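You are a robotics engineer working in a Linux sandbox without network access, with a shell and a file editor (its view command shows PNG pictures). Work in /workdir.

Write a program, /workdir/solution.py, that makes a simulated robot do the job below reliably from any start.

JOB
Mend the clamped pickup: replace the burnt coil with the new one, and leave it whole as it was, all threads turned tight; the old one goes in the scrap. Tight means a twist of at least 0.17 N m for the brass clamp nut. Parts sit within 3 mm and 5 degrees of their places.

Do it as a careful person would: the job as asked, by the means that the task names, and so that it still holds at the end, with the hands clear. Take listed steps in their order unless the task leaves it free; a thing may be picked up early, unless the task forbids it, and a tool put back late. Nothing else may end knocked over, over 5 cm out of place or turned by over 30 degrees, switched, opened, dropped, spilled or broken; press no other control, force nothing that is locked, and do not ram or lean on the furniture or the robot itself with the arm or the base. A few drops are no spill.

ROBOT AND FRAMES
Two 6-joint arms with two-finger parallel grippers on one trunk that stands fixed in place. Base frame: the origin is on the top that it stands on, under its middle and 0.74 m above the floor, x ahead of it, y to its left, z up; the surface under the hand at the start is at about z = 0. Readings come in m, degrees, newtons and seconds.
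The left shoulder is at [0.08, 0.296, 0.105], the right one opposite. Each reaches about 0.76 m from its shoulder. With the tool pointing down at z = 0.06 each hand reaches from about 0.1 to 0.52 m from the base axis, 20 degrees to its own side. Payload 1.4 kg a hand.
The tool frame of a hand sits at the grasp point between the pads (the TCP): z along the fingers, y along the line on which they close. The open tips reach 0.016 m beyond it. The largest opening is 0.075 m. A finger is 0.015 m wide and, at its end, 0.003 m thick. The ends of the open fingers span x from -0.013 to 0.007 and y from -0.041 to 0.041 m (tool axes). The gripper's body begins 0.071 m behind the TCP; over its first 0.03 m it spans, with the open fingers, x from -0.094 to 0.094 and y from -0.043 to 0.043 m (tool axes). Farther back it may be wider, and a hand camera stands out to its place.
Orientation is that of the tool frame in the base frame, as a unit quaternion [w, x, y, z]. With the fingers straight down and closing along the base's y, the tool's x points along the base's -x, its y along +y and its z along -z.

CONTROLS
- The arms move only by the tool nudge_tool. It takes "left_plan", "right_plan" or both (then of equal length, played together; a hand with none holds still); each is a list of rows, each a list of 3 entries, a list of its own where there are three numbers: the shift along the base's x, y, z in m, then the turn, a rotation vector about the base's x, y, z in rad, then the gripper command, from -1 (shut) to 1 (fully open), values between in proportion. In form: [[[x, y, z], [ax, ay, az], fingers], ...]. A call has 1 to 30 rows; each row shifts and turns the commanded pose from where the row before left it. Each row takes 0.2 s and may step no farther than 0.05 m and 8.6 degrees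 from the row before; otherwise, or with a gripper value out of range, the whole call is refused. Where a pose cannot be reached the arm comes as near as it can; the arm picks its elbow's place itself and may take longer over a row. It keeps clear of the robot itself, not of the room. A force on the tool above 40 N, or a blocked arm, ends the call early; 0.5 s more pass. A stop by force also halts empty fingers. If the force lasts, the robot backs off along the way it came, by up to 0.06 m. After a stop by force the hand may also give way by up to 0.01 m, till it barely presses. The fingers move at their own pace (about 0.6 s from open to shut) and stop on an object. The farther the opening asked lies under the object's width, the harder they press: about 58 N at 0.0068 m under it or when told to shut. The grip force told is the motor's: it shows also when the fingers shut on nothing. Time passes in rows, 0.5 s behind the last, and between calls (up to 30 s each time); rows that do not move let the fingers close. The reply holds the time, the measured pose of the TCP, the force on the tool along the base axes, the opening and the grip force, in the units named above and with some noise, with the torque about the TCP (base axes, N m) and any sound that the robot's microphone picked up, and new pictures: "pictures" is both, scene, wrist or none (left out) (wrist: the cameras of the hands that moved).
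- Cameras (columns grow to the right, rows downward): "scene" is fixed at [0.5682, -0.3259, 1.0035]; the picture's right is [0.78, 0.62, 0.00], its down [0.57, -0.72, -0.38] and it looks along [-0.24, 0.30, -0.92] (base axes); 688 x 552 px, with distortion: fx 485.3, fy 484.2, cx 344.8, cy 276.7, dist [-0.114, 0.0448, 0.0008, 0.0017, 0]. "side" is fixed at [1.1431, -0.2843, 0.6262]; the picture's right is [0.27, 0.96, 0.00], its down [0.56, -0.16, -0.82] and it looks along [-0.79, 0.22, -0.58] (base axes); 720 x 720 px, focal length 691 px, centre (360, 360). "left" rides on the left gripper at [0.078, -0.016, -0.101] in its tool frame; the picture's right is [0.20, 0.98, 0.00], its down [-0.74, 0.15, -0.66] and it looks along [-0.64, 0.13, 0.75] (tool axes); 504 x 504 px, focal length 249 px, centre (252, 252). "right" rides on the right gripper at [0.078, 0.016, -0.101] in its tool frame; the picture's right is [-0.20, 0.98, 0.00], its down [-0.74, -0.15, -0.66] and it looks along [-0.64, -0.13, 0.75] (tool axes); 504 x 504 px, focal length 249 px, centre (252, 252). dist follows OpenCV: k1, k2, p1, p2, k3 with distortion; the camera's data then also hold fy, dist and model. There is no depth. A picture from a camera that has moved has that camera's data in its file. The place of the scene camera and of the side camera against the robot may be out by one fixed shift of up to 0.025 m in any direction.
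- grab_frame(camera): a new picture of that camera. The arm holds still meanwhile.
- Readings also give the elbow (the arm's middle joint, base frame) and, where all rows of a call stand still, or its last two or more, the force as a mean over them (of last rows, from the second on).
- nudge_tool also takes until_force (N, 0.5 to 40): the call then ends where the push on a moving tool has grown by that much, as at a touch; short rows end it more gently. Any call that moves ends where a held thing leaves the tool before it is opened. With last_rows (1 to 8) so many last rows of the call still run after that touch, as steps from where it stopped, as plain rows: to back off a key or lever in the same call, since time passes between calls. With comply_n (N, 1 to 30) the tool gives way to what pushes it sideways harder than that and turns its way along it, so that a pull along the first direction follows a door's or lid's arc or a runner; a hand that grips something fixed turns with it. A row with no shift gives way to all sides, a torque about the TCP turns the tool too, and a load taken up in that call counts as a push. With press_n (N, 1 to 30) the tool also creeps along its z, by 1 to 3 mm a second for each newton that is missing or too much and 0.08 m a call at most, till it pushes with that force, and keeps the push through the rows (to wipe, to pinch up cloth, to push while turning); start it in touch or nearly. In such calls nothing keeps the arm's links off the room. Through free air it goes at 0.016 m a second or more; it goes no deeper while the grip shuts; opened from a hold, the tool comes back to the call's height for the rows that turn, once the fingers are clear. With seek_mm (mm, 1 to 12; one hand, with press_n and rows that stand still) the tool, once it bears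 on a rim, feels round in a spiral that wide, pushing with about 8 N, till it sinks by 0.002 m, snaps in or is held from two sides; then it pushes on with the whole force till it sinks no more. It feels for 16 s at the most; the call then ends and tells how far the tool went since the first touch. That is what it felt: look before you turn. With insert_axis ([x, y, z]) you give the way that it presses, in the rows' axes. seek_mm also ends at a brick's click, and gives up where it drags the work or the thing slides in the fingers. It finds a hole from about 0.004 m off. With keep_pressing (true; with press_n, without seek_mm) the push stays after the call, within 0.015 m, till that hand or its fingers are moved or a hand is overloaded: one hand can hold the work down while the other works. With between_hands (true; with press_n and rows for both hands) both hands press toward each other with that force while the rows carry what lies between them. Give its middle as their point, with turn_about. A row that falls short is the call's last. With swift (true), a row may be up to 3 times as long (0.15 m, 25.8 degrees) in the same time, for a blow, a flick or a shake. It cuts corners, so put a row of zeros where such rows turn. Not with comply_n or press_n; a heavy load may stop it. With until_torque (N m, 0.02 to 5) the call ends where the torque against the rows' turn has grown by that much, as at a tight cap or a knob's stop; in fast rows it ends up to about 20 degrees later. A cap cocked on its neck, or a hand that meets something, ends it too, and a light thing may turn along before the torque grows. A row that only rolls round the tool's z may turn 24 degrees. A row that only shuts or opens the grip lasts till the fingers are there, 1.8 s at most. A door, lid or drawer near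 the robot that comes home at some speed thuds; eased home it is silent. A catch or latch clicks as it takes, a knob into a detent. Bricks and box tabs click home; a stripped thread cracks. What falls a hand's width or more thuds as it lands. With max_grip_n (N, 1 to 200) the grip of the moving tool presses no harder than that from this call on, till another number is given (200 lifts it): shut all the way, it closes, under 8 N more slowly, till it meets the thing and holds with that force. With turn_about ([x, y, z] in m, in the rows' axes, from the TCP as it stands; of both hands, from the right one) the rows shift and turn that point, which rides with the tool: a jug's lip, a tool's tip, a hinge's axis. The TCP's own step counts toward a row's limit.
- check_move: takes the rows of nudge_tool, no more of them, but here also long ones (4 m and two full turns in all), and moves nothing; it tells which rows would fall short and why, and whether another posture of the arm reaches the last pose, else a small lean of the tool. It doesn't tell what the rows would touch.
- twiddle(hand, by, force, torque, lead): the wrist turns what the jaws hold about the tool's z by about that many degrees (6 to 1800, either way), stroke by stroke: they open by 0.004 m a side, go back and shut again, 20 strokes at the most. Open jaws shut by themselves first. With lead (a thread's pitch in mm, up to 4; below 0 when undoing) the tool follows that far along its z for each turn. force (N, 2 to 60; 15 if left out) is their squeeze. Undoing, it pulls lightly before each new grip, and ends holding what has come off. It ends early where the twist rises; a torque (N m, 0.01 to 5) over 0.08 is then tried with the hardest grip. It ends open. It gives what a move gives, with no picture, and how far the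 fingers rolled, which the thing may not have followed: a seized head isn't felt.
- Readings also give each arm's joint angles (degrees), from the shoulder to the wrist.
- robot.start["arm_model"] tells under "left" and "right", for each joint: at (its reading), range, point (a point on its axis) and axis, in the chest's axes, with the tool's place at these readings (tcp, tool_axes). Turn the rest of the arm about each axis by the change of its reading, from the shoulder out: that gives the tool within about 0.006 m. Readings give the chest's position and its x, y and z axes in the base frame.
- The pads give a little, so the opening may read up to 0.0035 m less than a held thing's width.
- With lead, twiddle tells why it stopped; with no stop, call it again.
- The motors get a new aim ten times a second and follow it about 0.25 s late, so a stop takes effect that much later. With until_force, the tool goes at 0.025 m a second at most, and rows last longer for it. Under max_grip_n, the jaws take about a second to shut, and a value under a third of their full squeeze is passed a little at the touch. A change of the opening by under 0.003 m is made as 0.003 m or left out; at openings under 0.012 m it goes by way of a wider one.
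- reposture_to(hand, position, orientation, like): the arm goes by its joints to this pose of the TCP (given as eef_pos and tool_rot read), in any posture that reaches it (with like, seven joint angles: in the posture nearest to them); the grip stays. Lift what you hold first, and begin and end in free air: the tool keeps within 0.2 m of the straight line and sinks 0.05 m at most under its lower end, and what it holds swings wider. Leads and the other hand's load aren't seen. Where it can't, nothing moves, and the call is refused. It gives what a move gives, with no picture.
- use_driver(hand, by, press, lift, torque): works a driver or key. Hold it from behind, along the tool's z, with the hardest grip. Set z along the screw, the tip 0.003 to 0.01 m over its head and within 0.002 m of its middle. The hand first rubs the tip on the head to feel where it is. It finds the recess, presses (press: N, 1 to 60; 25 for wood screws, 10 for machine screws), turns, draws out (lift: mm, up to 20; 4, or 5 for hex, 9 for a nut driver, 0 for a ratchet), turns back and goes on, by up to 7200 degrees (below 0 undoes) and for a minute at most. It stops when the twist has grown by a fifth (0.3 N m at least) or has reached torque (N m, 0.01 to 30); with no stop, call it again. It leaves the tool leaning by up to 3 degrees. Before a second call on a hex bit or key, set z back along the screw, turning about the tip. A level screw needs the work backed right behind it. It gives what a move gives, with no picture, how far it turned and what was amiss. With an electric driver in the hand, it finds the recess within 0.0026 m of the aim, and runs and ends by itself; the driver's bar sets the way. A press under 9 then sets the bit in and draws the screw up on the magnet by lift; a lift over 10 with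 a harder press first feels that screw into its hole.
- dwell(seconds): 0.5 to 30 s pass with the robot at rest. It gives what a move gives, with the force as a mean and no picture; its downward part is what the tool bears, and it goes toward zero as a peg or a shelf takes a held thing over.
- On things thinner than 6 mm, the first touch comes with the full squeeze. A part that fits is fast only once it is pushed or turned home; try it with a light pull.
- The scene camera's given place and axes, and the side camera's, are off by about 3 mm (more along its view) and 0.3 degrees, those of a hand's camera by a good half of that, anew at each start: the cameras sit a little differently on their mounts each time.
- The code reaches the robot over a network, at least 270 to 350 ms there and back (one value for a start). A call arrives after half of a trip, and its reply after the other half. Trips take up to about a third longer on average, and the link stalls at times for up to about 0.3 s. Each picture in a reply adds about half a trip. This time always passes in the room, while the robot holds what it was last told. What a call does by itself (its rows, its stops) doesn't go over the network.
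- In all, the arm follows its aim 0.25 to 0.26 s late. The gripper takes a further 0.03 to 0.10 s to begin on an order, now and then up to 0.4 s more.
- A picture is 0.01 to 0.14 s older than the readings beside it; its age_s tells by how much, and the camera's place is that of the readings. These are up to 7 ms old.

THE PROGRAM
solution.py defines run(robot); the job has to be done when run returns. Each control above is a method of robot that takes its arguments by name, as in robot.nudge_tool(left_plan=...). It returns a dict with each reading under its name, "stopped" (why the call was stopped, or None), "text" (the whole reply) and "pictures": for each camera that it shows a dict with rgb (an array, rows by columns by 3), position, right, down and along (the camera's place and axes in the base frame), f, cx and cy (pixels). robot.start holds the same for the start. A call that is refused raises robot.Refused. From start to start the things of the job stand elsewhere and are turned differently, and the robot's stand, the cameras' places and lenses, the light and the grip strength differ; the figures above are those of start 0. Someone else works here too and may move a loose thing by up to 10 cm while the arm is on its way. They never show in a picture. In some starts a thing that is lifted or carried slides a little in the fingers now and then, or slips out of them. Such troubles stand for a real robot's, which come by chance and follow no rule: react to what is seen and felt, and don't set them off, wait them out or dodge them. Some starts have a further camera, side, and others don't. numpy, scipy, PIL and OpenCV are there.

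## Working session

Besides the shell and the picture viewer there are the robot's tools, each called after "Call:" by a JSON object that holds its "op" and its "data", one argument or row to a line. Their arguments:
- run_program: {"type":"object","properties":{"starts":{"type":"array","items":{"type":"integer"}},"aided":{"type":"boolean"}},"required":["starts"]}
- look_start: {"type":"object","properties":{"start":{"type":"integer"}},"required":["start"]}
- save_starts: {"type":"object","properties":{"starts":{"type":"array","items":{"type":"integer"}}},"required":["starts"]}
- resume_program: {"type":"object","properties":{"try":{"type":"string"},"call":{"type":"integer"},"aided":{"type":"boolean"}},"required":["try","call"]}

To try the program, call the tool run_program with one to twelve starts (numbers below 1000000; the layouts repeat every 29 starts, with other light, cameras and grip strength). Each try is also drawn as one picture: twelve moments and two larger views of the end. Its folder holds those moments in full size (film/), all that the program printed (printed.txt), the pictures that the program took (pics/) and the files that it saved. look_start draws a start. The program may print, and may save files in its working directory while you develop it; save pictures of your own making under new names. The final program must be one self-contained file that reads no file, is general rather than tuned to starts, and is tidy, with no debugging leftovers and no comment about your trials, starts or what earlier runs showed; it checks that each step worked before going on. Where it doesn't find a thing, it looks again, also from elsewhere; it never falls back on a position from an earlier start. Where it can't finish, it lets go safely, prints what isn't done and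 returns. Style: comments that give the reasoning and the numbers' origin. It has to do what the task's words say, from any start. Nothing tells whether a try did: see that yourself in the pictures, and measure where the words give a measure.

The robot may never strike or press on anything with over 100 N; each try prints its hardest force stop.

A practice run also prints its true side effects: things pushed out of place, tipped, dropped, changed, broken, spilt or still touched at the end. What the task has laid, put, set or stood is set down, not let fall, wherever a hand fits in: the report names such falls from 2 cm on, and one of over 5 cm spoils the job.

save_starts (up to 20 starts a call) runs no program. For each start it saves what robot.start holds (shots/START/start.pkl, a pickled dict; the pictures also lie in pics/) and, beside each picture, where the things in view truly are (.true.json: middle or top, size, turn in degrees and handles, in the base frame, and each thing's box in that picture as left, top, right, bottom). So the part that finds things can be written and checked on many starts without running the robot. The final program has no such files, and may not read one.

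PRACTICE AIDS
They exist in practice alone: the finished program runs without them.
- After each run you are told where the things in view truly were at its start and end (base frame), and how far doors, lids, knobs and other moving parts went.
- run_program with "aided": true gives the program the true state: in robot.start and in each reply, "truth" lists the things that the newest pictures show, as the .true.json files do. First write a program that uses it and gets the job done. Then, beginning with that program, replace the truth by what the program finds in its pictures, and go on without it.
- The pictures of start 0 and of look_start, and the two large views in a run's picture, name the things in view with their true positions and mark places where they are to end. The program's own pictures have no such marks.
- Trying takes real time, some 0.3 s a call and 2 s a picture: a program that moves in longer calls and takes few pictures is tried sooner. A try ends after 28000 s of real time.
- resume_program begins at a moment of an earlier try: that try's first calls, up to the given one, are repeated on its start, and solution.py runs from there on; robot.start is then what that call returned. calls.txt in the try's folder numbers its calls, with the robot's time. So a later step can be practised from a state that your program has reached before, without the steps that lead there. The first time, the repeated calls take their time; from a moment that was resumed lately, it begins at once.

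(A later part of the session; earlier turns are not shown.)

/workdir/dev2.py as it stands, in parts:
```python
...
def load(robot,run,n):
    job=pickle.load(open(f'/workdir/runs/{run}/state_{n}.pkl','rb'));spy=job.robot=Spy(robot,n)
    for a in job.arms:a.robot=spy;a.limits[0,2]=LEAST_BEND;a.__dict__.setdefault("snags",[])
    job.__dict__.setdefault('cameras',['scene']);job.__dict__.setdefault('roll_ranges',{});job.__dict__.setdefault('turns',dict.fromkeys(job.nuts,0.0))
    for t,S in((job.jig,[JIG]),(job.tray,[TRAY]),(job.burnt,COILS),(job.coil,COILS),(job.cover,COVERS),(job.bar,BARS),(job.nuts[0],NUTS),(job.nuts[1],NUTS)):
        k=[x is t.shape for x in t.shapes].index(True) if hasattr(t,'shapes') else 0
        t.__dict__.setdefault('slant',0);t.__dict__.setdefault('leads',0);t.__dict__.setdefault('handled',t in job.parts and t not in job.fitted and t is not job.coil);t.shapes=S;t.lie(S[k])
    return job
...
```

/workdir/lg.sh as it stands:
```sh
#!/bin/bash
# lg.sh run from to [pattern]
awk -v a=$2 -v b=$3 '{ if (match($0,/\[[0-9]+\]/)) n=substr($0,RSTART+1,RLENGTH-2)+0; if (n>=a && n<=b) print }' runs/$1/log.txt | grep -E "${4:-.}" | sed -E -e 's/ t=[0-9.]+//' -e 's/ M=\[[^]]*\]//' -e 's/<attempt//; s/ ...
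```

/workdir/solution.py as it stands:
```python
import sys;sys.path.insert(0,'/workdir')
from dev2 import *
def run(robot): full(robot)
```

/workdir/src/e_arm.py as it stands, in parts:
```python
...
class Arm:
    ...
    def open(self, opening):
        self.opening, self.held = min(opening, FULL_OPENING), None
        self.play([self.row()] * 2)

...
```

```bash
cd /workdir && cp sol_068.py solution.py; grep -n "=== state\|truth potting\|say\|Trying" runs/077_start284/log.txt | cut -c1-160; grep -E "jig [01]\.[0-9]+ at" runs/077_start284/log.txt | awk 'NR%4==0' | cut -c1-110 | head -60
```

```text
84:      truth potting jig [0.175, 0.207, 0.033] -84.0 0 [0.16, 0.07, 0.066]
85:=== state 112 0 finding the jig
194:      truth potting jig [0.175, 0.207, 0.033] -84.0 0 [0.16, 0.07, 0.066]
197:=== state 207 1 taking off the clamp nut
418:      truth potting jig [0.193, 0.214, 0.033] -98.0 0 [0.16, 0.07, 0.066]
421:=== state 398 2 taking off the clamp nut
438:      truth potting jig [0.193, 0.214, 0.033] -98.0 0 [0.16, 0.07, 0.066]
440:=== state 417 3 taking off the clamp bar
457:      truth potting jig [0.193, 0.214, 0.033] -98.0 0 [0.16, 0.07, 0.066]
459:=== state 436 4 taking off the cover
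475:      truth potting jig [0.193, 0.214, 0.033] -98.0 0 [0.16, 0.07, 0.066]
479:=== state 454 5 taking off the burnt coil
520:      truth potting jig [0.193, 0.214, 0.033] -98.0 0 [0.16, 0.07, 0.066]
524:=== state 488 6 fitting the new coil
555:      truth potting jig [0.193, 0.214, 0.033] -98.0 0 [0.16, 0.07, 0.066]
557:=== state 513 7 fitting the cover
589:      truth potting jig [0.193, 0.214, 0.033] -98.0 0 [0.16, 0.07, 0.066]
591:=== state 539 8 fitting the clamp bar
712:      truth potting jig [0.193, 0.214, 0.033] -98.0 0 [0.16, 0.07, 0.066]
715:=== state 633 9 fitting the clamp nut
936:      truth potting jig [0.192, 0.214, 0.033] -98.0 0 [0.16, 0.07, 0.066]
939:=== state 828 10 fitting the clamp nut
1203:      truth potting jig [0.193, 0.214, 0.033] -99.0 0 [0.16, 0.07, 0.066]
1204:=== state 1061 11 tightening the nuts
1257:      truth potting jig [0.193, 0.214, 0.033] -99.0 0 [0.16, 0.07, 0.066]
1258:=== state 1121 12 scrapping the burnt coil
   [13] see jig 0.93 at [162.  204.5  -1.2] yaw 96.6 tilt 0.3
   [112] see jig 0.91 at [158.6 207.   -1.5] yaw 96.5 tilt 1.0
   [132] see jig 0.95 at [159.7 206.5   0.7] yaw 96.6 tilt 0.2
   [157] see jig 0.94 at [160.2 206.    0.3] yaw 96.3 tilt 0.1
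   [183] see jig 0.93 at [159.8 206.5   0.3] yaw 96.6 tilt 0.2
   [209] see jig 0.94 at [159.5 208.2  -0.2] yaw 96.4 tilt 0.1
   [231] see jig 0.94 at [162.4 208.8   0.2] yaw 92.6 tilt 0.1
   [255] see jig 0.95 at [166.7 210.2   0.5] yaw 89.0 tilt 0.2
   [280] see jig 0.97 at [168.9 212.1   0.3] yaw 87.5 tilt 0.1
   [304] see jig 0.96 at [170.6 212.8   0.1] yaw 85.5 tilt 0.1
   [332] see jig 0.94 at [174.1 214.    0.2] yaw 82.9 tilt 0.2
   [356] see jig 0.93 at [175.7 214.4   0.2] yaw 81.5 tilt 0.2
   [380] see jig 0.93 at [175.6 214.    0.5] yaw 81.4 tilt 0.2
   [404] see jig 0.91 at [177.3 213.3  -0.5] yaw 81.9 tilt 0.4
   [428] see jig 0.93 at [176.6 213.7  -0.9] yaw 81.8 tilt 0.2
   [470] see jig 0.93 at [177.3 214.8  -0.4] yaw 81.8 tilt 0.2
   [485] see jig 0.88 at [176.2 214.7   0.1] yaw 81.8 tilt 0.3
   [507] see jig 0.79 at [176.5 213.4   0.5] yaw 81.7 tilt 0.2
   [531] see jig 0.95 at [177.8 213.2  -0.6] yaw 81.9 tilt 0.1
   [554] see jig 0.95 at [177.4 212.1   0.5] yaw 82.0 tilt 0.0
   [569] see jig 0.96 at [176.8 212.1   0.5] yaw 81.9 tilt 0.0
   [586] see jig 0.93 at [177.9 211.9   0.3] yaw 82.0 tilt 0.0
   [614] see jig 0.95 at [177.9 211.7   0.3] yaw 82.1 tilt 0.0
   [679] see jig 0.94 at [175.7 213.4  -0.6] yaw 81.6 tilt 0.8
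   [691] see jig 0.77 at [179.3 214.5  -0.1] yaw 82.1 tilt 0.1
   [714] see jig 0.78 at [179.2 215.8  -0.2] yaw 82.0 tilt 0.3
   [740] see jig 0.85 at [179.  216.4  -0.8] yaw 82.3 tilt 0.3
   [768] see jig 0.80 at [178.4 215.5  -0.5] yaw 82.0 tilt 0.3
   [796] see jig 0.82 at [179.  215.8  -0.6] yaw 82.4 tilt 0.3
   [821] see jig 0.78 at [178.8 216.   -0.5] yaw 82.4 tilt 0.2
   [846] see jig 0.92 at [178.1 212.4   0.1] yaw 82.2 tilt 0.1
   [880] see jig 0.94 at [178.5 212.2   0.4] yaw 82.1 tilt 0.0
   [945] see jig 0.95 at [178.6 211.8   0.2] yaw 81.8 tilt 0.1
   [1046] see jig 0.95 at [179.  212.    0.3] yaw 81.6 tilt 0.1
```

```bash
cd /workdir && W=230 ./lg.sh 077_start284 207 300 | sed -E 's/ E=\[[^]]*\]//' | head -110
```

```text
 [207] see clamp nut 1.13 at [195.4 62.5 11.2] yaw -105.8 tilt 0.0
 truth potting jig [0.175, 0.207, 0.033] -84.0 0 [0.16, 0.07, 0.066]
 truth brass clamp nut [0.168, 0.269, 0.059] -84.0 0 [0.025, 0.025, 0.012]
 truth brass clamp nut [0.213, 0.064, 0.015] 138.0 0 [0.025, 0.025, 0.012]
=== state 207 1 taking off the clamp nut
[208] cross<travel<straddle l p=[169. 258.1 96.1] F=[1.6, -1.5, 1.0] w=0.0465 j7=-19.3 el=126.8 lead=[0.6 2.2 0. ]
 [209] see jig 0.94 at [159.5 208.2 -0.2] yaw 96.4 tilt 0.1
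 [209] fitted clamp nut 0.87 at [152.7 269.7 54.3] yaw 96.4 tilt 0.0 rel [61.7 -0. 54.3 -0. -0.1 -0. ]
[210] settle<straddle<unscrew l p=[165.5 259.9 72.8] F=[0.3, 0.2, 0.6] w=0.0465 j7=-18.7 el=131.7 lead=[ 2.6 1.9 -1.3]
[211] settle<straddle<unscrew l p=[167.8 259.8 70.4] F=[0.0, -1.0, 0.4] w=0.0465 j7=-19.2 el=131.8 lead=[ 2.2 1.7 -0.2]
 [212] see jig 0.92 at [159. 208. -0.2] yaw 96.4 tilt 0.1
 [212] fitted clamp nut 0.87 at [151.9 269.5 54.8] yaw 96.5 tilt 0.1 rel [61.8 0.1 54.4 0. -0. 0. ]
[213] settle<grip_nut<unscrew l p=[168.2 258. 71. ] F=[0.2, 0.5, 0.3] w=0.0465 j7=-19.1 el=131.6 lead=[0.8 2.9 0.7]
[214] settle<grip_nut<unscrew l p=[167.2 258.8 72. ] F=[2.1, -0.3, 1.4] w=0.0465 j7=-18.9 el=131.9 lead=[0.5 3.4 0.6]
[215] shut<grip_nut<unscrew l p=[166.7 259.2 71.7] F=[-0.3, 2.5, -0.5] w=0.0224 j7=-18.7 el=132.0 lead=[1. 3. 0.9]
[216] sweep<unscrew<take_off l p=[171. 275.3 70.6] F=[2.0, -2.1, -0.4] w=0.0223 j7=23.2 el=132.8 lead=[-1.3 3.3 1.6]
[217] open<unscrew<take_off l p=[169.5 275.7 72. ] F=[-1.0, -0.2, -1.4] w=0.0463 j7=22.9 el=132.8 lead=[0.2 2.9 0.2]
[218] sweep<unscrew<take_off l p=[164.6 260.4 71.7] F=[1.2, -0.5, 0.9] w=0.0463 j7=-18.2 el=132.1 lead=[2.4 1.7 0.4]
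 [219] see jig 0.90 at [160.4 208.4 0.2] yaw 94.6 tilt 0.1
 [219] fitted clamp nut 0.94 at [155.5 269.9 54.9] yaw 94.6 tilt 0.1 rel [61.6 0. 54.9 0. -0.1 0. ]
[220] settle<grip_nut<unscrew l p=[171.1 260. 71.7] F=[-2.0, 0.2, -0.3] w=0.0463 j7=-20.1 el=131.3 lead=[1.6 1.9 0.8]
[221] shut<grip_nut<unscrew l p=[171. 260.1 71.8] F=[0.1, -2.0, 0.3] w=0.0223 j7=-20.4 el=131.4 lead=[1.7 1.8 0.7]
[222] sweep<unscrew<take_off l p=[174.6 276.1 70.7] F=[1.8, -1.3, -0.2] w=0.0223 j7=22.3 el=132.0 lead=[0. 2. 1.3]
[223] open<unscrew<take_off l p=[174.7 276.2 71. ] F=[1.1, 0.4, -0.3] w=0.0462 j7=22.3 el=132.0 lead=[-0.1 1.9 1. ]
[224] sweep<unscrew<take_off l p=[168.3 259.4 72.8] F=[0.5, -0.7, -1.1] w=0.0462 j7=-18.8 el=131.2 lead=[2. 2.7 0.2]
 [225] see jig 0.94 at [161.6 208.6 0.3] yaw 93.3 tilt 0.1
 [225] fitted clamp nut 0.91 at [158. 270.2 55. ] yaw 93.3 tilt 0.1 rel [61.7 -0. 55. 0. -0.1 0. ]
[226] settle<grip_nut<unscrew l p=[172.3 260.6 71.7] F=[-1.5, 0.9, -0.6] w=0.0462 j7=-20.2 el=131.2 lead=[2.7 2.5 0.8]
[227] shut<grip_nut<unscrew l p=[172.8 261.2 71.5] F=[-1.4, 1.0, -0.6] w=0.0223 j7=-20.3 el=131.1 lead=[2.2 1.9 1. ]
[228] sweep<unscrew<take_off l p=[175.2 276.1 70.6] F=[2.4, -0.3, -0.3] w=0.0223 j7=22.5 el=131.8 lead=[1.6 3.2 1.3]
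[229] open<unscrew<take_off l p=[175.7 276. 70.7] F=[-1.2, 0.1, -1.3] w=0.0463 j7=22.7 el=131.7 lead=[1.1 3.3 1.2]
[230] sweep<unscrew<take_off l p=[171.7 261.4 72.4] F=[1.1, 0.3, 0.2] w=0.0463 j7=-20.3 el=131.2 lead=[2.4 2.3 1. ]
 [231] see jig 0.94 at [162.4 208.8 0.2] yaw 92.6 tilt 0.1
 [231] fitted clamp nut 0.91 at [159.7 270.5 55.2] yaw 92.6 tilt 0.1 rel [61.6 0. 55.2 0. -0.1 0. ]
[232] settle<grip_nut<unscrew l p=[174.6 261.2 72.3] F=[-0.6, 2.4, -0.4] w=0.0463 j7=-20.8 el=130.7 lead=[2.5 1.9 1.1]
[233] shut<grip_nut<unscrew l p=[174.8 261.4 72.3] F=[-1.1, 0.1, -0.1] w=0.0223 j7=-20.8 el=130.7 lead=[2.3 1.7 1.1]
[234] sweep<unscrew<take_off l p=[179.2 276.9 71.3] F=[2.8, 0.1, -0.6] w=0.0223 j7=22.6 el=131.0 lead=[-0.3 2.3 1.6]
[235] open<unscrew<take_off l p=[179.3 277. 71.5] F=[1.4, -1.4, -1.2] w=0.0462 j7=22.6 el=131.0 lead=[-0.4 2.2 1.4]
[236] sweep<unscrew<take_off l p=[172.4 261. 73. ] F=[0.8, -1.7, 0.5] w=0.0462 j7=-20.0 el=130.6 lead=[1.8 2. 0.8]
 [237] see jig 0.94 at [164.6 210.2 -0. ] yaw 91.0 tilt 0.3
 [237] fitted clamp nut 0.94 at [163.6 271.9 55.6] yaw 90.9 tilt 0.1 rel [61.7 0. 55.8 0. -0. 0. ]
[238] settle<grip_nut<unscrew l p=[178.6 262.3 72.8] F=[0.2, -0.7, 0.9] w=0.0462 j7=-21.4 el=130.3 lead=[2.1 2.1 0.8]
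[239] shut<grip_nut<unscrew l p=[178.8 262.6 72.7] F=[-2.6, -1.3, 0.5] w=0.0223 j7=-21.3 el=130.3 lead=[1.9 1.8 0.9]
[240] sweep<unscrew<take_off l p=[180.3 277.2 71.7] F=[1.0, -2.4, -0.2] w=0.0223 j7=22.5 el=130.5 lead=[2. 3.1 1.3]
[241] open<unscrew<take_off l p=[180.8 277. 71.8] F=[-1.6, 0.4, -1.5] w=0.0462 j7=22.6 el=130.4 lead=[1.5 3.3 1.2]
[242] sweep<unscrew<take_off l p=[177.9 263.4 74.1] F=[1.9, -0.6, 0.3] w=0.0462 j7=-21.1 el=130.1 lead=[ 2.4 2.4 -0. ]
 [243] see jig 0.97 at [164.8 209.7 0.1] yaw 90.7 tilt 0.1
 [243] fitted clamp nut 0.82 at [163.9 271.7 56.1] yaw 90.7 tilt 0.0 rel [61.9 -0. 55.8 0. -0. 0. ]
[244] settle<grip_nut<unscrew l p=[179.4 262.7 72.7] F=[-1.2, 1.2, -0.6] w=0.0462 j7=-21.9 el=130.1 lead=[2.1 1.6 0.6]
[245] shut<grip_nut<unscrew l p=[179. 262.7 73. ] F=[-0.5, 1.3, 0.5] w=0.0224 j7=-22.0 el=130.2 lead=[2.5 1.6 0.3]
[246] sweep<unscrew<take_off l p=[181.8 277.5 71.6] F=[2.8, 0.3, -0.1] w=0.0224 j7=22.4 el=130.3 lead=[1.4 2.7 1.1]
[247] open<unscrew<take_off l p=[181.8 277.8 71.9] F=[2.3, 0.0, 1.3] w=0.0463 j7=22.1 el=130.3 lead=[1.4 2.4 0.8]
[248] sweep<unscrew<take_off l p=[178.2 262. 74.3] F=[0.5, 0.5, 0.5] w=0.0463 j7=-21.0 el=129.9 lead=[ 2.3 2.4 -0.1]
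 [249] see jig 0.94 at [166. 210.1 0.1] yaw 89.7 tilt 0.1
 [249] fitted clamp nut 0.96 at [166.1 271.8 55.9] yaw 89.8 tilt 0.0 rel [61.7 0.2 56.1 0. -0.1 -0. ]
[250] settle<grip_nut<unscrew l p=[181.7 263. 73.3] F=[-2.8, 1.7, -1.1] w=0.0463 j7=-22.3 el=129.9 lead=[ 2.1 1.8 -0.1]
[251] shut<grip_nut<unscrew l p=[181.8 262.6 73.4] F=[0.9, -0.3, 1.7] w=0.0223 j7=-22.4 el=129.9 lead=[ 2. 2.2 -0.2]
[252] sweep<unscrew<take_off l p=[184.2 278.1 71.8] F=[-0.1, -2.0, -0.6] w=0.0223 j7=21.9 el=129.6 lead=[1.2 2.5 0.7]
[253] open<unscrew<take_off l p=[184.5 278.1 72.3] F=[1.0, -0.3, 0.3] w=0.0463 j7=22.2 el=129.7 lead=[0.9 2.5 0.2]
[254] sweep<unscrew<take_off l p=[180.5 263.2 73.8] F=[1.5, -0.4, 1.7] w=0.0463 j7=-21.8 el=129.8 lead=[ 1.8 1.7 -0.3]
 [255] see jig 0.95 at [166.7 210.2 0.5] yaw 89.0 tilt 0.2
 [255] fitted clamp nut 0.89 at [167.8 272. 56.8] yaw 89.0 tilt 0.0 rel [61.8 0. 56.8 0. -0. -0. ]
[256] settle<grip_nut<unscrew l p=[182.5 262.8 73.4] F=[-2.1, 0.7, -0.3] w=0.0463 j7=-22.0 el=129.5 lead=[2.4 1.5 0.5]
[257] shut<grip_nut<unscrew l p=[183.8 262.9 73.7] F=[-2.7, 0.8, 0.7] w=0.0223 j7=-22.1 el=129.4 lead=[1.1 1.4 0.2]
[258] sweep<unscrew<take_off l p=[184.5 278.4 72.3] F=[0.8, -2.1, 1.2] w=0.0223 j7=22.2 el=129.6 lead=[2. 1.6 0.9]
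[259] open<unscrew<take_off l p=[184.8 278.4 72.3] F=[2.0, -0.5, -0.2] w=0.0462 j7=22.3 el=129.6 lead=[1.7 1.6 0.9]
[260] sweep<unscrew<take_off l p=[182.6 262.8 74. ] F=[2.1, -0.6, 0.0] w=0.0462 j7=-21.7 el=129.3 lead=[2.1 1.4 1.1]
 [261] see jig 0.98 at [166.7 210.8 -0.3] yaw 89.0 tilt 0.0
 [261] fitted clamp nut 0.84 at [167.7 272.8 56.4] yaw 89.0 tilt 0.1 rel [61.9 0. 56.6 0. -0. 0. ]
[262] settle<grip_nut<unscrew l p=[183.7 262.7 74.2] F=[0.9, -0.4, 0.7] w=0.0462 j7=-22.6 el=129.2 lead=[1.5 2. 0.6]
[263] settle<grip_nut<unscrew l p=[182.8 263.2 74.3] F=[1.7, -0.5, -0.2] w=0.0462 j7=-22.5 el=129.5 lead=[1.7 2. 0. ]
[264] shut<grip_nut<unscrew l p=[183.1 263.1 73.9] F=[-0.4, 1.0, 1.2] w=0.0223 j7=-22.6 el=129.6 lead=[1.4 2.1 0.4]
[265] sweep<unscrew<take_off l p=[185.4 278.6 72.5] F=[-0.3, -0.7, -0.4] w=0.0223 j7=22.1 el=129.4 lead=[0.6 2.4 1.2]
[266] open<unscrew<take_off l p=[185.2 279.4 72.8] F=[1.1, -0.7, -0.8] w=0.0463 j7=22.0 el=129.5 lead=[0.8 1.6 0.9]
[267] sweep<unscrew<take_off l p=[181.3 263. 74.9] F=[0.9, -1.0, 0.9] w=0.0463 j7=-22.0 el=129.5 lead=[ 2.6 1.9 -0.3]
 [268] see jig 0.96 at [167.1 211.2 0.3] yaw 88.4 tilt 0.1
 [268] fitted clamp nut 0.87 at [168.4 272.8 56.6] yaw 88.5 tilt 0.1 rel [61.7 0.3 56.6 -0.1 -0.1 -0. ]
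[269] settle<grip_nut<unscrew l p=[184.7 263.7 73.7] F=[0.0, 0.4, 0.3] w=0.0463 j7=-22.6 el=129.5 lead=[ 1.9 1.8 -0.1]
[270] shut<grip_nut<unscrew l p=[184.9 264.2 73.3] F=[-3.4, -0.7, -0.6] w=0.0224 j7=-22.7 el=129.5 lead=[1.7 1.3 0.3]
[271] sweep<unscrew<take_off l p=[185.8 278.4 72.4] F=[1.4, 0.1, -0.3] w=0.0224 j7=22.4 el=129.4 lead=[2.3 2.8 0.5]
[272] open<unscrew<take_off l p=[186.2 278.5 72.3] F=[-1.4, -1.1, -0.3] w=0.0463 j7=22.4 el=129.4 lead=[1.9 2.7 0.6]
[273] sweep<unscrew<take_off l p=[185. 263.8 74.6] F=[-0.3, 0.4, 0.3] w=0.0463 j7=-22.9 el=129.1 lead=[1. 2.5 0. ]
 [274] see jig 0.95 at [167.9 211.2 -0.1] yaw 88.3 tilt 0.0
 [274] fitted clamp nut 0.82 at [169.7 273.2 57. ] yaw 88.3 tilt 0.0 rel [61.9 0. 57. 0. -0. -0. ]
[275] settle<grip_nut<unscrew l p=[184.6 263.7 73.8] F=[1.9, -0.8, -0.8] w=0.0463 j7=-22.8 el=129.4 lead=[1.4 2.5 0.6]
[276] shut<grip_nut<unscrew l p=[184.6 264.1 73.9] F=[0.5, -1.2, 0.2] w=0.0224 j7=-23.0 el=129.5 lead=[1.4 2.1 0.5]
[277] sweep<unscrew<take_off l p=[186.9 279.1 72.5] F=[-1.3, -2.9, 0.2] w=0.0224 j7=22.3 el=129.2 lead=[0.6 2.8 1.2]
[278] open<unscrew<take_off l p=[187.4 279. 73. ] F=[0.7, 1.3, 0.0] w=0.0463 j7=22.5 el=129.1 lead=[0.1 2.9 0.7]
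[279] sweep<unscrew<take_off l p=[183.4 265.7 74.6] F=[-1.0, 0.3, -0.4] w=0.0463 j7=-22.9 el=129.6 lead=[1.8 0.9 0.4]
 [280] see jig 0.97 at [168.9 212.1 0.3] yaw 87.5 tilt 0.1
 [280] fitted clamp nut 0.89 at [171.5 273.8 57.8] yaw 87.6 tilt 0.0 rel [61.8 -0.1 57.8 0. -0.1 0. ]
[281] settle<grip_nut<unscrew l p=[185.9 264.6 74.9] F=[-1.2, 1.2, -0.5] w=0.0463 j7=-23.2 el=129.0 lead=[2.7 1. 0.8]
[282] shut<grip_nut<unscrew l p=[186.6 264.7 74.8] F=[-2.3, 2.0, 0.1] w=0.0224 j7=-23.1 el=129.0 lead=[2. 0.9 0.9]
[283] sweep<unscrew<take_off l p=[188.2 278.7 73.7] F=[0.3, -1.7, -0.1] w=0.0224 j7=22.3 el=128.6 lead=[1.9 2.4 1.2]
[284] open<unscrew<take_off l p=[188.5 279.6 74.1] F=[0.1, -0.1, -2.0] w=0.0463 j7=22.3 el=128.6 lead=[1.6 1.5 0.8]
[285] sweep<unscrew<take_off l p=[186.5 263.4 75.5] F=[1.2, -0.6, 0.0] w=0.0463 j7=-22.9 el=128.6 lead=[1.9 2.8 0.6]
 [286] see jig 0.96 at [168.8 211.9 0.2] yaw 87.0 tilt 0.2
 [286] fitted clamp nut 0.86 at [172.1 273.8 58.1] yaw 87.1 tilt 0.1 rel [61.9 -0.1 58.2 0. -0. 0. ]
[287] settle<grip_nut<unscrew l p=[187.3 264.6 74.7] F=[1.9, -0.8, 0.3] w=0.0463 j7=-23.2 el=128.9 lead=[2. 2.6 1.4]
[288] shut<grip_nut<unscrew l p=[187.7 264.8 74.8] F=[-0.4, 0.2, 0.5] w=0.0224 j7=-23.7 el=128.8 lead=[1.6 2.4 1.3]
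[289] sweep<unscrew<take_off l p=[190. 279.8 73.4] F=[-0.2, -5.0, -0.4] w=0.0224 j7=22.2 el=128.4 lead=[0.7 3. 1.9]
[290] open<unscrew<take_off l p=[191.1 280.3 74. ] F=[0.5, -0.2, -1.8] w=0.0463 j7=22.3 el=128.2 lead=[-0.4 2.5 1.3]
[291] sweep<unscrew<take_off l p=[185. 264.7 76.9] F=[0.7, 0.3, 0.6] w=0.0463 j7=-23.3 el=128.6 lead=[ 2. 2.2 -0.1]
 [292] see jig 0.98 at [169.6 212.3 0.3] yaw 86.2 tilt 0.2
 [292] fitted clamp nut 0.89 at [173.8 274. 58.7] yaw 86.2 tilt 0.1 rel [61.8 -0.1 58.8 0.1 -0.1 0. ]
[293] settle<grip_nut<unscrew l p=[189.1 265. 75.6] F=[-2.5, 0.0, -1.0] w=0.0463 j7=-23.7 el=128.5 lead=[2. 2.1 0.5]
[294] shut<grip_nut<unscrew l p=[189.8 265. 76. ] F=[0.0, -1.1, 0.5] w=0.0223 j7=-23.7 el=128.5 lead=[1.3 2.1 0.1]
[295] sweep<unscrew<take_off l p=[190.8 279.9 74.1] F=[-0.7, -1.7, -0.4] w=0.0223 j7=22.0 el=128.0 lead=[1.7 2.7 1.2]
[296] open<unscrew<take_off l p=[191.2 280.1 74.3] F=[0.7, -0.2, -1.0] w=0.0462 j7=22.3 el=127.9 lead=[1.3 2.5 1. ]
[297] sweep<unscrew<take_off l p=[188.9 264.7 77.1] F=[2.0, -1.5, 0.3] w=0.0462 j7=-23.7 el=128.2 lead=[1.6 2.8 0. ]
```

```bash
cd /workdir && sed -n 846,880p solution.py; grep -n "def nut_grip" -A12 solution.py; grep -n "def attempt" -A45 solution.py; grep -n "def see_fitted" -A32 solution.py
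```

```text
def levelled(pose):
    return level(*pose[:3, 3], yaw_of(pose))


def grip_pose(height, yaw=0.0, pitch=0.0, lean=0.0):
    """The tool's pose in a thing's frame, with the fingertips `height` over its underside."""
    axes = Rotation.from_euler("ZXY", [yaw, lean, pitch], degrees=True).as_matrix()
    return frame(UP * height, axes) @ DOWN @ frame(-PAD)


def nut_grip(nut, yaw=0.0):
    """The fingertips hold a nut 3.5 mm up its side, clear of the bar, and a little higher when slanted."""
    return grip_pose(0.0035 + 0.004 * np.sin(np.radians(nut.slant)), yaw, nut.slant)


def is_square(grip):
    """Whether a grip is nearly upright, with the pads flat on the thing's sides."""
    return tilt_of(grip) > 165 and abs(grip[2, 1]) < 0.05


class Job:
    def __init__(self, robot):
        self.robot = robot
        self.arms = [Arm(robot, "left"), Arm(robot, "right")]
        self.cameras = [camera for camera in ("scene", "side") if camera in robot.start["pictures"]]
        self.arm = None  # the one that works at the jig
        self.jig, self.tray = Thing("jig", [JIG], not_bench), Thing("scrap tray", [TRAY], red_plastic)
        self.burnt = Thing("burnt coil", COILS, scorched, (0, 0, 0.025), 0.012)
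        self.coil = Thing("new coil", COILS, orange, (0, 0, 0.025), 0.012)
        self.cover = Thing("cover", COVERS, cream, (0, 0, 0.025), 0.013)
        self.bar = Thing("clamp bar", BARS, blue_paint, (0, 0, 0.043), 0.023)
        self.nuts = [Thing("clamp nut", NUTS, brass, (x, 0, 0.053), 0.013) for x in (-STUD_X, STUD_X)]
        self.parts = [self.burnt, self.coil, self.cover, self.bar, *self.nuts]
        self.fitted = {part: part.seat for part in self.parts if part is not self.coil}  # poses on the jig
        self.scene_shift = np.zeros(3)
856:def nut_grip(nut, yaw=0.0):
857-    """The fingertips hold a nut 3.5 mm up its side, clear of the bar, and a little higher when slanted."""
858-    return grip_pose(0.0035 + 0.004 * np.sin(np.radians(nut.slant)), yaw, nut.slant)
859-
860-
861-def is_square(grip):
862-    """Whether a grip is nearly upright, with the pads flat on the thing's sides."""
863-    return tilt_of(grip) > 165 and abs(grip[2, 1]) < 0.05
864-
865-
866-class Job:
867-    def __init__(self, robot):
868-        self.robot = robot
1831:    def attempt(self, step, *parts):
1832-        for earlier in range(TRIES):
1833-            try:
1834-                if earlier:
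1835-                    self.recover()
1836-                return step(*parts)
1837-            except (Mishap, self.robot.Refused) as mishap:
1838-                if earlier == TRIES - 1:
1839-                    raise
1840-                print(f"Trying again: {mishap}.")
1841-
1842-    def steps(self):
1843-        return [("finding the jig", self.survey),
1844-                *((f"taking off the {part.name}", self.take_off, part)
1845-                  for part in (*self.nuts, self.bar, self.cover, self.burnt)),
1846-                *((f"fitting the {part.name}", self.put_on, part)
1847-                  for part in (self.coil, self.cover, self.bar, *self.nuts)),
1848-                ("tightening the nuts", self.tighten), ("scrapping the burnt coil", self.scrap)]
1849-
1850-    def withdraw(self):
1851-        """Empty the hands gently and take them back to where they started."""
1852-        for arm in self.arms:
1853-            with suppress(Mishap, self.robot.Refused):
1854-                self.clear_hands()
1855-                if arm.held:
1856-                    self.park(arm, arm)
1857-            with suppress(Mishap, self.robot.Refused):
1858-                if arm.held:  # there is no better place for it than straight below
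1859-                    self.touch_down(arm, lifted(arm.pose, -(arm.pose @ arm.grasp)[2, 3]))
1860-                    self.let_go(arm)
1861-                arm.go_home(TRAVEL + 0.02)
1862-
1863-
1864-def run(robot):
1865-    job = Job(robot)
1866-    steps = job.steps()
1867-    try:
1868-        while steps:
1869-            job.attempt(*steps[0][1:])
1870-            steps.pop(0)
1871-        print("The pickup is mended, and the burnt coil is in the scrap.")
1872-    except Exception as trouble:  # whatever it was, the hands must not stay where they are
1873-        print(f"Stopped: {trouble}. Not done: {', '.join(step[0] for step in steps)}.")
1874-    job.withdraw()
1079:    def see_fitted(self, view, part):
1080-        """Measure how a part sits on the jig; returns its pose in the jig's frame, or None if it is not there."""
1081-        self.see_jig(view, without=part)
1082-        others = placed(self.jig_shape(without=part)[len(JIG):], self.jig.pose)
1083-        doubt = spread(0.4, 2.5, 0.4, 0.1) if part.round else spread(1.5, 2.5, 1.5, 1.5)
1084-        pose, match = locate(view, part.shape, part.pose, doubt, others)
1085-        if match < LIKELY:
1086-            return None
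1087-        place = inv(self.jig.pose) @ pose
1088-        # A nut is free only along its stud; the other parts lie flat and have some play sideways.
1089-        self.fitted[part] = (level(*part.seat[:2, 3],
1090-                                   np.clip(place[2, 3] - part.seat[2, 3], 0, THREAD_LENGTH) + part.seat[2, 3])
1091-                             if part.round else level(*place[:2, 3], part.seat[2, 3], yaw_of(place)))
1092-        return place
1093-
1094-    # ------------------------------------------------------------ choosing poses and places
1095-
1096-    def headroom(self, points, without):
1097-        """Height of points over the bench and over all that lies on it."""
1098-        blocks = placed(self.jig_shape(without), self.jig.pose) if self.jig.pose is not None else []
1099-        for thing in (self.tray, *self.parts):
1100-            if thing.pose is not None and thing is not without and thing not in self.fitted:
1101-                blocks += placed(thing.shape[:1], thing.pose)
1102-        bench = min(0, without.pose[2, 3])  # the arm's errors can make it seem a little lower
1103-        return np.min([points[..., 2] - bench] + [block.headroom(points) for block in blocks], axis=0)
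1104-
1105-    def elbow_room(self, points):
1106-        """How far the points are from the arms' bases and from the mast, which is 3 cm slimmer."""
1107-        return np.min([norm(points[..., :2], axis=-1) + 0.03,
1108-                       *(norm(points[..., :2] - arm.pivots[0, :2], axis=-1) for arm in self.arms)], axis=0)
1109-
1110-    def choose(self, arm, goals, costs, check=True, onward=(), hover=0.0):
1111-        """Index of the cheapest tool pose that the arm can come down on and go `onward` from, or None.
```

```bash
cd /workdir && python3 - <<'EOF'
import json,glob,re,numpy as np
calls={int(l.split()[0]):(float(l.split()[1]),l.split()[3]) for l in open('runs/076_start284/calls.txt')}
fs=sorted(glob.glob('runs/076_start284/pics/*_left.json'),key=lambda f:int(f.split('/')[-1].split('_')[0]))
print(json.load(open(fs[3])))
grabs=[n for n,(t,c) in calls.items() if c=='grab_frame']
print(len(grabs),len(glob.glob('runs/076_start284/pics/*.json')))
for f in fs[:110]:
    d=json.load(open(f));n=int(f.split('/')[-1].split('_')[0])
    print(n,d.get('time_s'),np.round(np.array(d['position'])*1000),np.round(d['along'],2))
EOF
```

```text
{'position': [0.246, 0.1835, 0.2038], 'right': [0.4602, -0.8855, 0.0642], 'down': [-0.6958, -0.3149, 0.6456], 'along': [-0.5515, -0.3417, -0.761], 'f': 249.3, 'cx': 252.0, 'cy': 252.0, 'age_s': 0.024}
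201 205
0 None [321. 281. 239.] [ 0.65  0.13 -0.75]
6 None [103. 230. 228.] [ 0.64 -0.14 -0.76]
10 None [ 88. 232. 225.] [ 0.68 -0.15 -0.72]
15 None [246. 184. 204.] [-0.55 -0.34 -0.76]
18 None [109. 202. 194.] [ 0.53 -0.46 -0.72]
21 None [144.  73. 200.] [ 0.29  0.59 -0.76]
123 None [122. 281. 210.] [ 0.41 -0.16 -0.9 ]
125 None [125. 254. 214.] [ 0.41  0.12 -0.9 ]
128 None [142. 230. 215.] [ 0.24  0.34 -0.91]
132 None [243. 184. 203.] [-0.55 -0.35 -0.75]
136 None [242. 185. 186.] [-0.55 -0.35 -0.76]
147 None [241. 207. 190.] [-0.46 -0.38 -0.8 ]
156 None [242. 186. 202.] [-0.56 -0.36 -0.75]
160 None [244. 188. 186.] [-0.55 -0.36 -0.75]
165 None [246. 188. 204.] [-0.55 -0.36 -0.75]
169 None [244. 189. 187.] [-0.53 -0.37 -0.76]
178 None [246. 186. 204.] [-0.54 -0.36 -0.76]
181 None [245. 187. 187.] [-0.54 -0.36 -0.76]
187 None [247. 181. 205.] [-0.54 -0.36 -0.76]
189 None [249. 170. 179.] [-0.55 -0.35 -0.76]
197 None [246. 170. 181.] [-0.54 -0.36 -0.76]
204 None [245. 171. 180.] [-0.54 -0.36 -0.76]
213 None [244. 171. 182.] [-0.54 -0.36 -0.76]
220 None [243. 170. 183.] [-0.54 -0.36 -0.76]
229 None [244. 168. 183.] [-0.54 -0.36 -0.76]
236 None [243. 170. 184.] [-0.54 -0.36 -0.76]
244 None [245. 169. 185.] [-0.54 -0.35 -0.76]
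251 None [244. 170. 185.] [-0.54 -0.36 -0.76]
259 None [243. 171. 186.] [-0.54 -0.36 -0.76]
268 None [244. 169. 186.] [-0.54 -0.36 -0.76]
275 None [243. 171. 186.] [-0.54 -0.36 -0.76]
279 None [245. 172. 202.] [-0.55 -0.35 -0.76]
283 None [200. 142. 157.] [ 0.   -0.71 -0.71]
287 None [197. 142. 166.] [ 0.   -0.7  -0.71]
382 None [162. 296. 216.] [-0.03 -0.43 -0.9 ]
384 None [161. 298. 195.] [-0.04 -0.41 -0.91]
392 None [158. 289. 196.] [-0.04 -0.41 -0.91]
400 None [157. 289. 198.] [-0.03 -0.41 -0.91]
408 None [164. 286. 196.] [-0.04 -0.41 -0.91]
417 None [165. 287. 198.] [-0.02 -0.41 -0.91]
426 None [166. 288. 201.] [-0.01 -0.38 -0.93]
433 None [172. 285. 199.] [-0.02 -0.41 -0.91]
442 None [170. 288. 208.] [ 0.01 -0.35 -0.94]
451 None [180. 282. 200.] [-0.03 -0.41 -0.91]
460 None [178. 282. 210.] [ 0.02 -0.34 -0.94]
470 None [187. 279. 204.] [-0.01 -0.4  -0.92]
478 None [198. 291. 201.] [-0.02 -0.41 -0.91]
486 None [194. 276. 211.] [ 0.03 -0.34 -0.94]
496 None [211. 277. 201.] [-0.02 -0.4  -0.92]
504 None [247. 317. 203.] [-0.26 -0.6  -0.76]
506 None [251. 317. 185.] [-0.26 -0.6  -0.76]
516 None [248. 318. 203.] [-0.25 -0.61 -0.75]
520 None [251. 318. 183.] [-0.26 -0.6  -0.76]
530 None [248. 318. 203.] [-0.25 -0.61 -0.75]
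533 None [250. 318. 183.] [-0.26 -0.6  -0.76]
541 None [247. 319. 203.] [-0.24 -0.61 -0.75]
545 None [250. 319. 183.] [-0.25 -0.61 -0.76]
554 None [246. 320. 203.] [-0.24 -0.61 -0.75]
557 None [248. 321. 183.] [-0.25 -0.6  -0.76]
565 None [249. 317. 185.] [-0.24 -0.61 -0.76]
571 None [245. 319. 182.] [-0.23 -0.61 -0.76]
577 None [245. 318. 185.] [-0.23 -0.61 -0.76]
583 None [246. 318. 199.] [-0.25 -0.61 -0.75]
587 None [256. 307. 149.] [ 0.4  -0.56 -0.72]
591 None [257. 309. 158.] [ 0.41 -0.55 -0.73]
594 None [197. 268. 214.] [ 0.02 -0.69 -0.73]
598 None [200. 265. 180.] [ 0.01 -0.69 -0.73]
602 None [198. 263. 188.] [ 0.02 -0.69 -0.73]
606 None [265. 193. 150.] [ 0.48 -0.49 -0.73]
610 None [256. 193. 161.] [ 0.48 -0.49 -0.73]
613 None [197. 265. 198.] [ 0.02 -0.68 -0.73]
616 None [198. 263. 170.] [ 0.01 -0.69 -0.73]
620 None [199. 265. 158.] [ 0.01 -0.69 -0.73]
624 None [244.  95. 160.] [ 0.   -0.69 -0.72]
628 None [241.  97. 168.] [ 0.01 -0.69 -0.73]
631 None [195. 266. 197.] [ 0.02 -0.68 -0.73]
634 None [199. 266. 165.] [ 0.02 -0.69 -0.73]
639 None [197. 262. 159.] [ 0.02 -0.69 -0.72]
643 None [229. 376. 148.] [ 0.5  -0.47 -0.73]
647 None [231. 374. 159.] [ 0.49 -0.47 -0.73]
652 None [ 44.  46. 174.] [ 0.58 -0.38 -0.72]
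655 None [ 38.  38. 146.] [ 0.58 -0.39 -0.72]
659 None [ 38.  40. 140.] [ 0.58 -0.4  -0.71]
662 None [198. 267. 199.] [ 0.01 -0.69 -0.73]
667 None [200. 265. 162.] [ 0.01 -0.68 -0.73]
672 None [199. 266. 161.] [ 0.01 -0.68 -0.73]
677 None [199. 265. 161.] [ 0.01 -0.68 -0.73]
679 None [199. 265. 144.] [ 0.01 -0.68 -0.73]
684 None [199. 267. 145.] [ 0.01 -0.69 -0.73]
688 None [199. 267. 165.] [ 0.01 -0.68 -0.73]
692 None [243.  98. 182.] [ 0.   -0.69 -0.72]
695 None [244.  95. 150.] [ 0.   -0.69 -0.72]
699 None [242.  93. 143.] [ 0.02 -0.69 -0.72]
702 None [197. 268. 196.] [ 0.02 -0.68 -0.73]
707 None [200. 263. 159.] [ 0.01 -0.69 -0.73]
712 None [198. 265. 158.] [ 0.02 -0.68 -0.73]
716 None [198. 264. 159.] [ 0.01 -0.68 -0.73]
718 None [197. 265. 156.] [ 0.01 -0.68 -0.73]
721 None [198. 264. 159.] [ 0.01 -0.68 -0.73]
723 None [198. 265. 156.] [ 0.01 -0.68 -0.73]
729 None [198. 264. 158.] [ 0.01 -0.68 -0.73]
731 None [198. 264. 142.] [ 0.01 -0.68 -0.73]
737 None [198. 264. 144.] [ 0.01 -0.69 -0.73]
740 None [197. 264. 164.] [ 0.01 -0.69 -0.73]
744 None [258. 196. 170.] [ 0.48 -0.5  -0.72]
747 None [259. 194. 131.] [ 0.49 -0.5  -0.72]
751 None [260. 194. 139.] [ 0.49 -0.49 -0.72]
754 None [196. 265. 198.] [ 0.02 -0.68 -0.73]
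759 None [199. 265. 188.] [ 0.02 -0.69 -0.73]
764 None [200. 266. 187.] [ 0.02 -0.68 -0.73]
```

```bash
cd /workdir && python3 - <<'EOF'
import cv2,numpy as np
def mont(ns,out):
    ims=[]
    for n in ns:
        im=cv2.imread(f'runs/076_start284/pics/{n:03d}_left.png')[:400].copy()
        cv2.putText(im,str(n),(5,22),0,0.8,(0,255,255),2);ims.append(im)
    while len(ims)%4: ims.append(np.zeros_like(ims[0]))
    cv2.imwrite(out,np.vstack([np.hstack(ims[i:i+4]) for i in range(0,len(ims),4)]))
mont([15,128,132,136,147,156,160,165,169,178,187,189],'m284a.png')
mont([382,384,426,470,486,496,504,506,520,545,557,565],'m284b.png')
EOF
sed -n 128,192p runs/076_start284/calls.txt | awk '{printf "%s:%s:%s ",$1,$2,substr($4,1,5)}'
```

```text
128:112.3:nudge 129:112.7:grab_ 130:114.5:nudge 131:115.8:nudge 132:117.4:nudge 133:119.1:nudge 134:121.0:nudge 135:121.3:check 136:122.8:nudge 137:123.1:grab_ 138:125.0:nudge 139:126.2:nudge 140:126.5:grab_ 141:128.2:nudge 142:129.9:nudge 143:130.3:check 144:131.8:nudge 145:132.1:grab_ 146:133.9:nudge 147:135.1:nudge 148:135.6:grab_ 149:137.3:nudge 150:138.5:nudge 151:140.4:nudge 152:142.9:nudge 153:144.6:nudge 154:144.9:check 155:146.4:nudge 156:146.7:grab_ 157:148.6:nudge 158:149.8:nudge 159:150.2:grab_ 160:152.1:nudge 161:153.7:nudge 162:154.0:check 163:155.5:nudge 164:155.8:grab_ 165:157.6:nudge 166:157.9:grab_ 167:159.6:nudge 168:161.4:nudge 169:168.1:nudge 170:169.5:nudge 171:176.2:nudge 172:176.5:grab_ 173:178.1:nudge 174:180.2:nudge 175:186.8:nudge 176:188.3:nudge 177:194.9:nudge 178:195.2:grab_ 179:196.9:nudge 180:198.2:nudge 181:200.3:nudge 182:206.9:nudge 183:208.4:nudge 184:215.1:nudge 185:215.4:grab_ 186:217.1:nudge 187:219.2:nudge 188:225.9:nudge 189:227.7:nudge 190:234.4:nudge 191:234.8:grab_ 192:236.4:nudge 
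```

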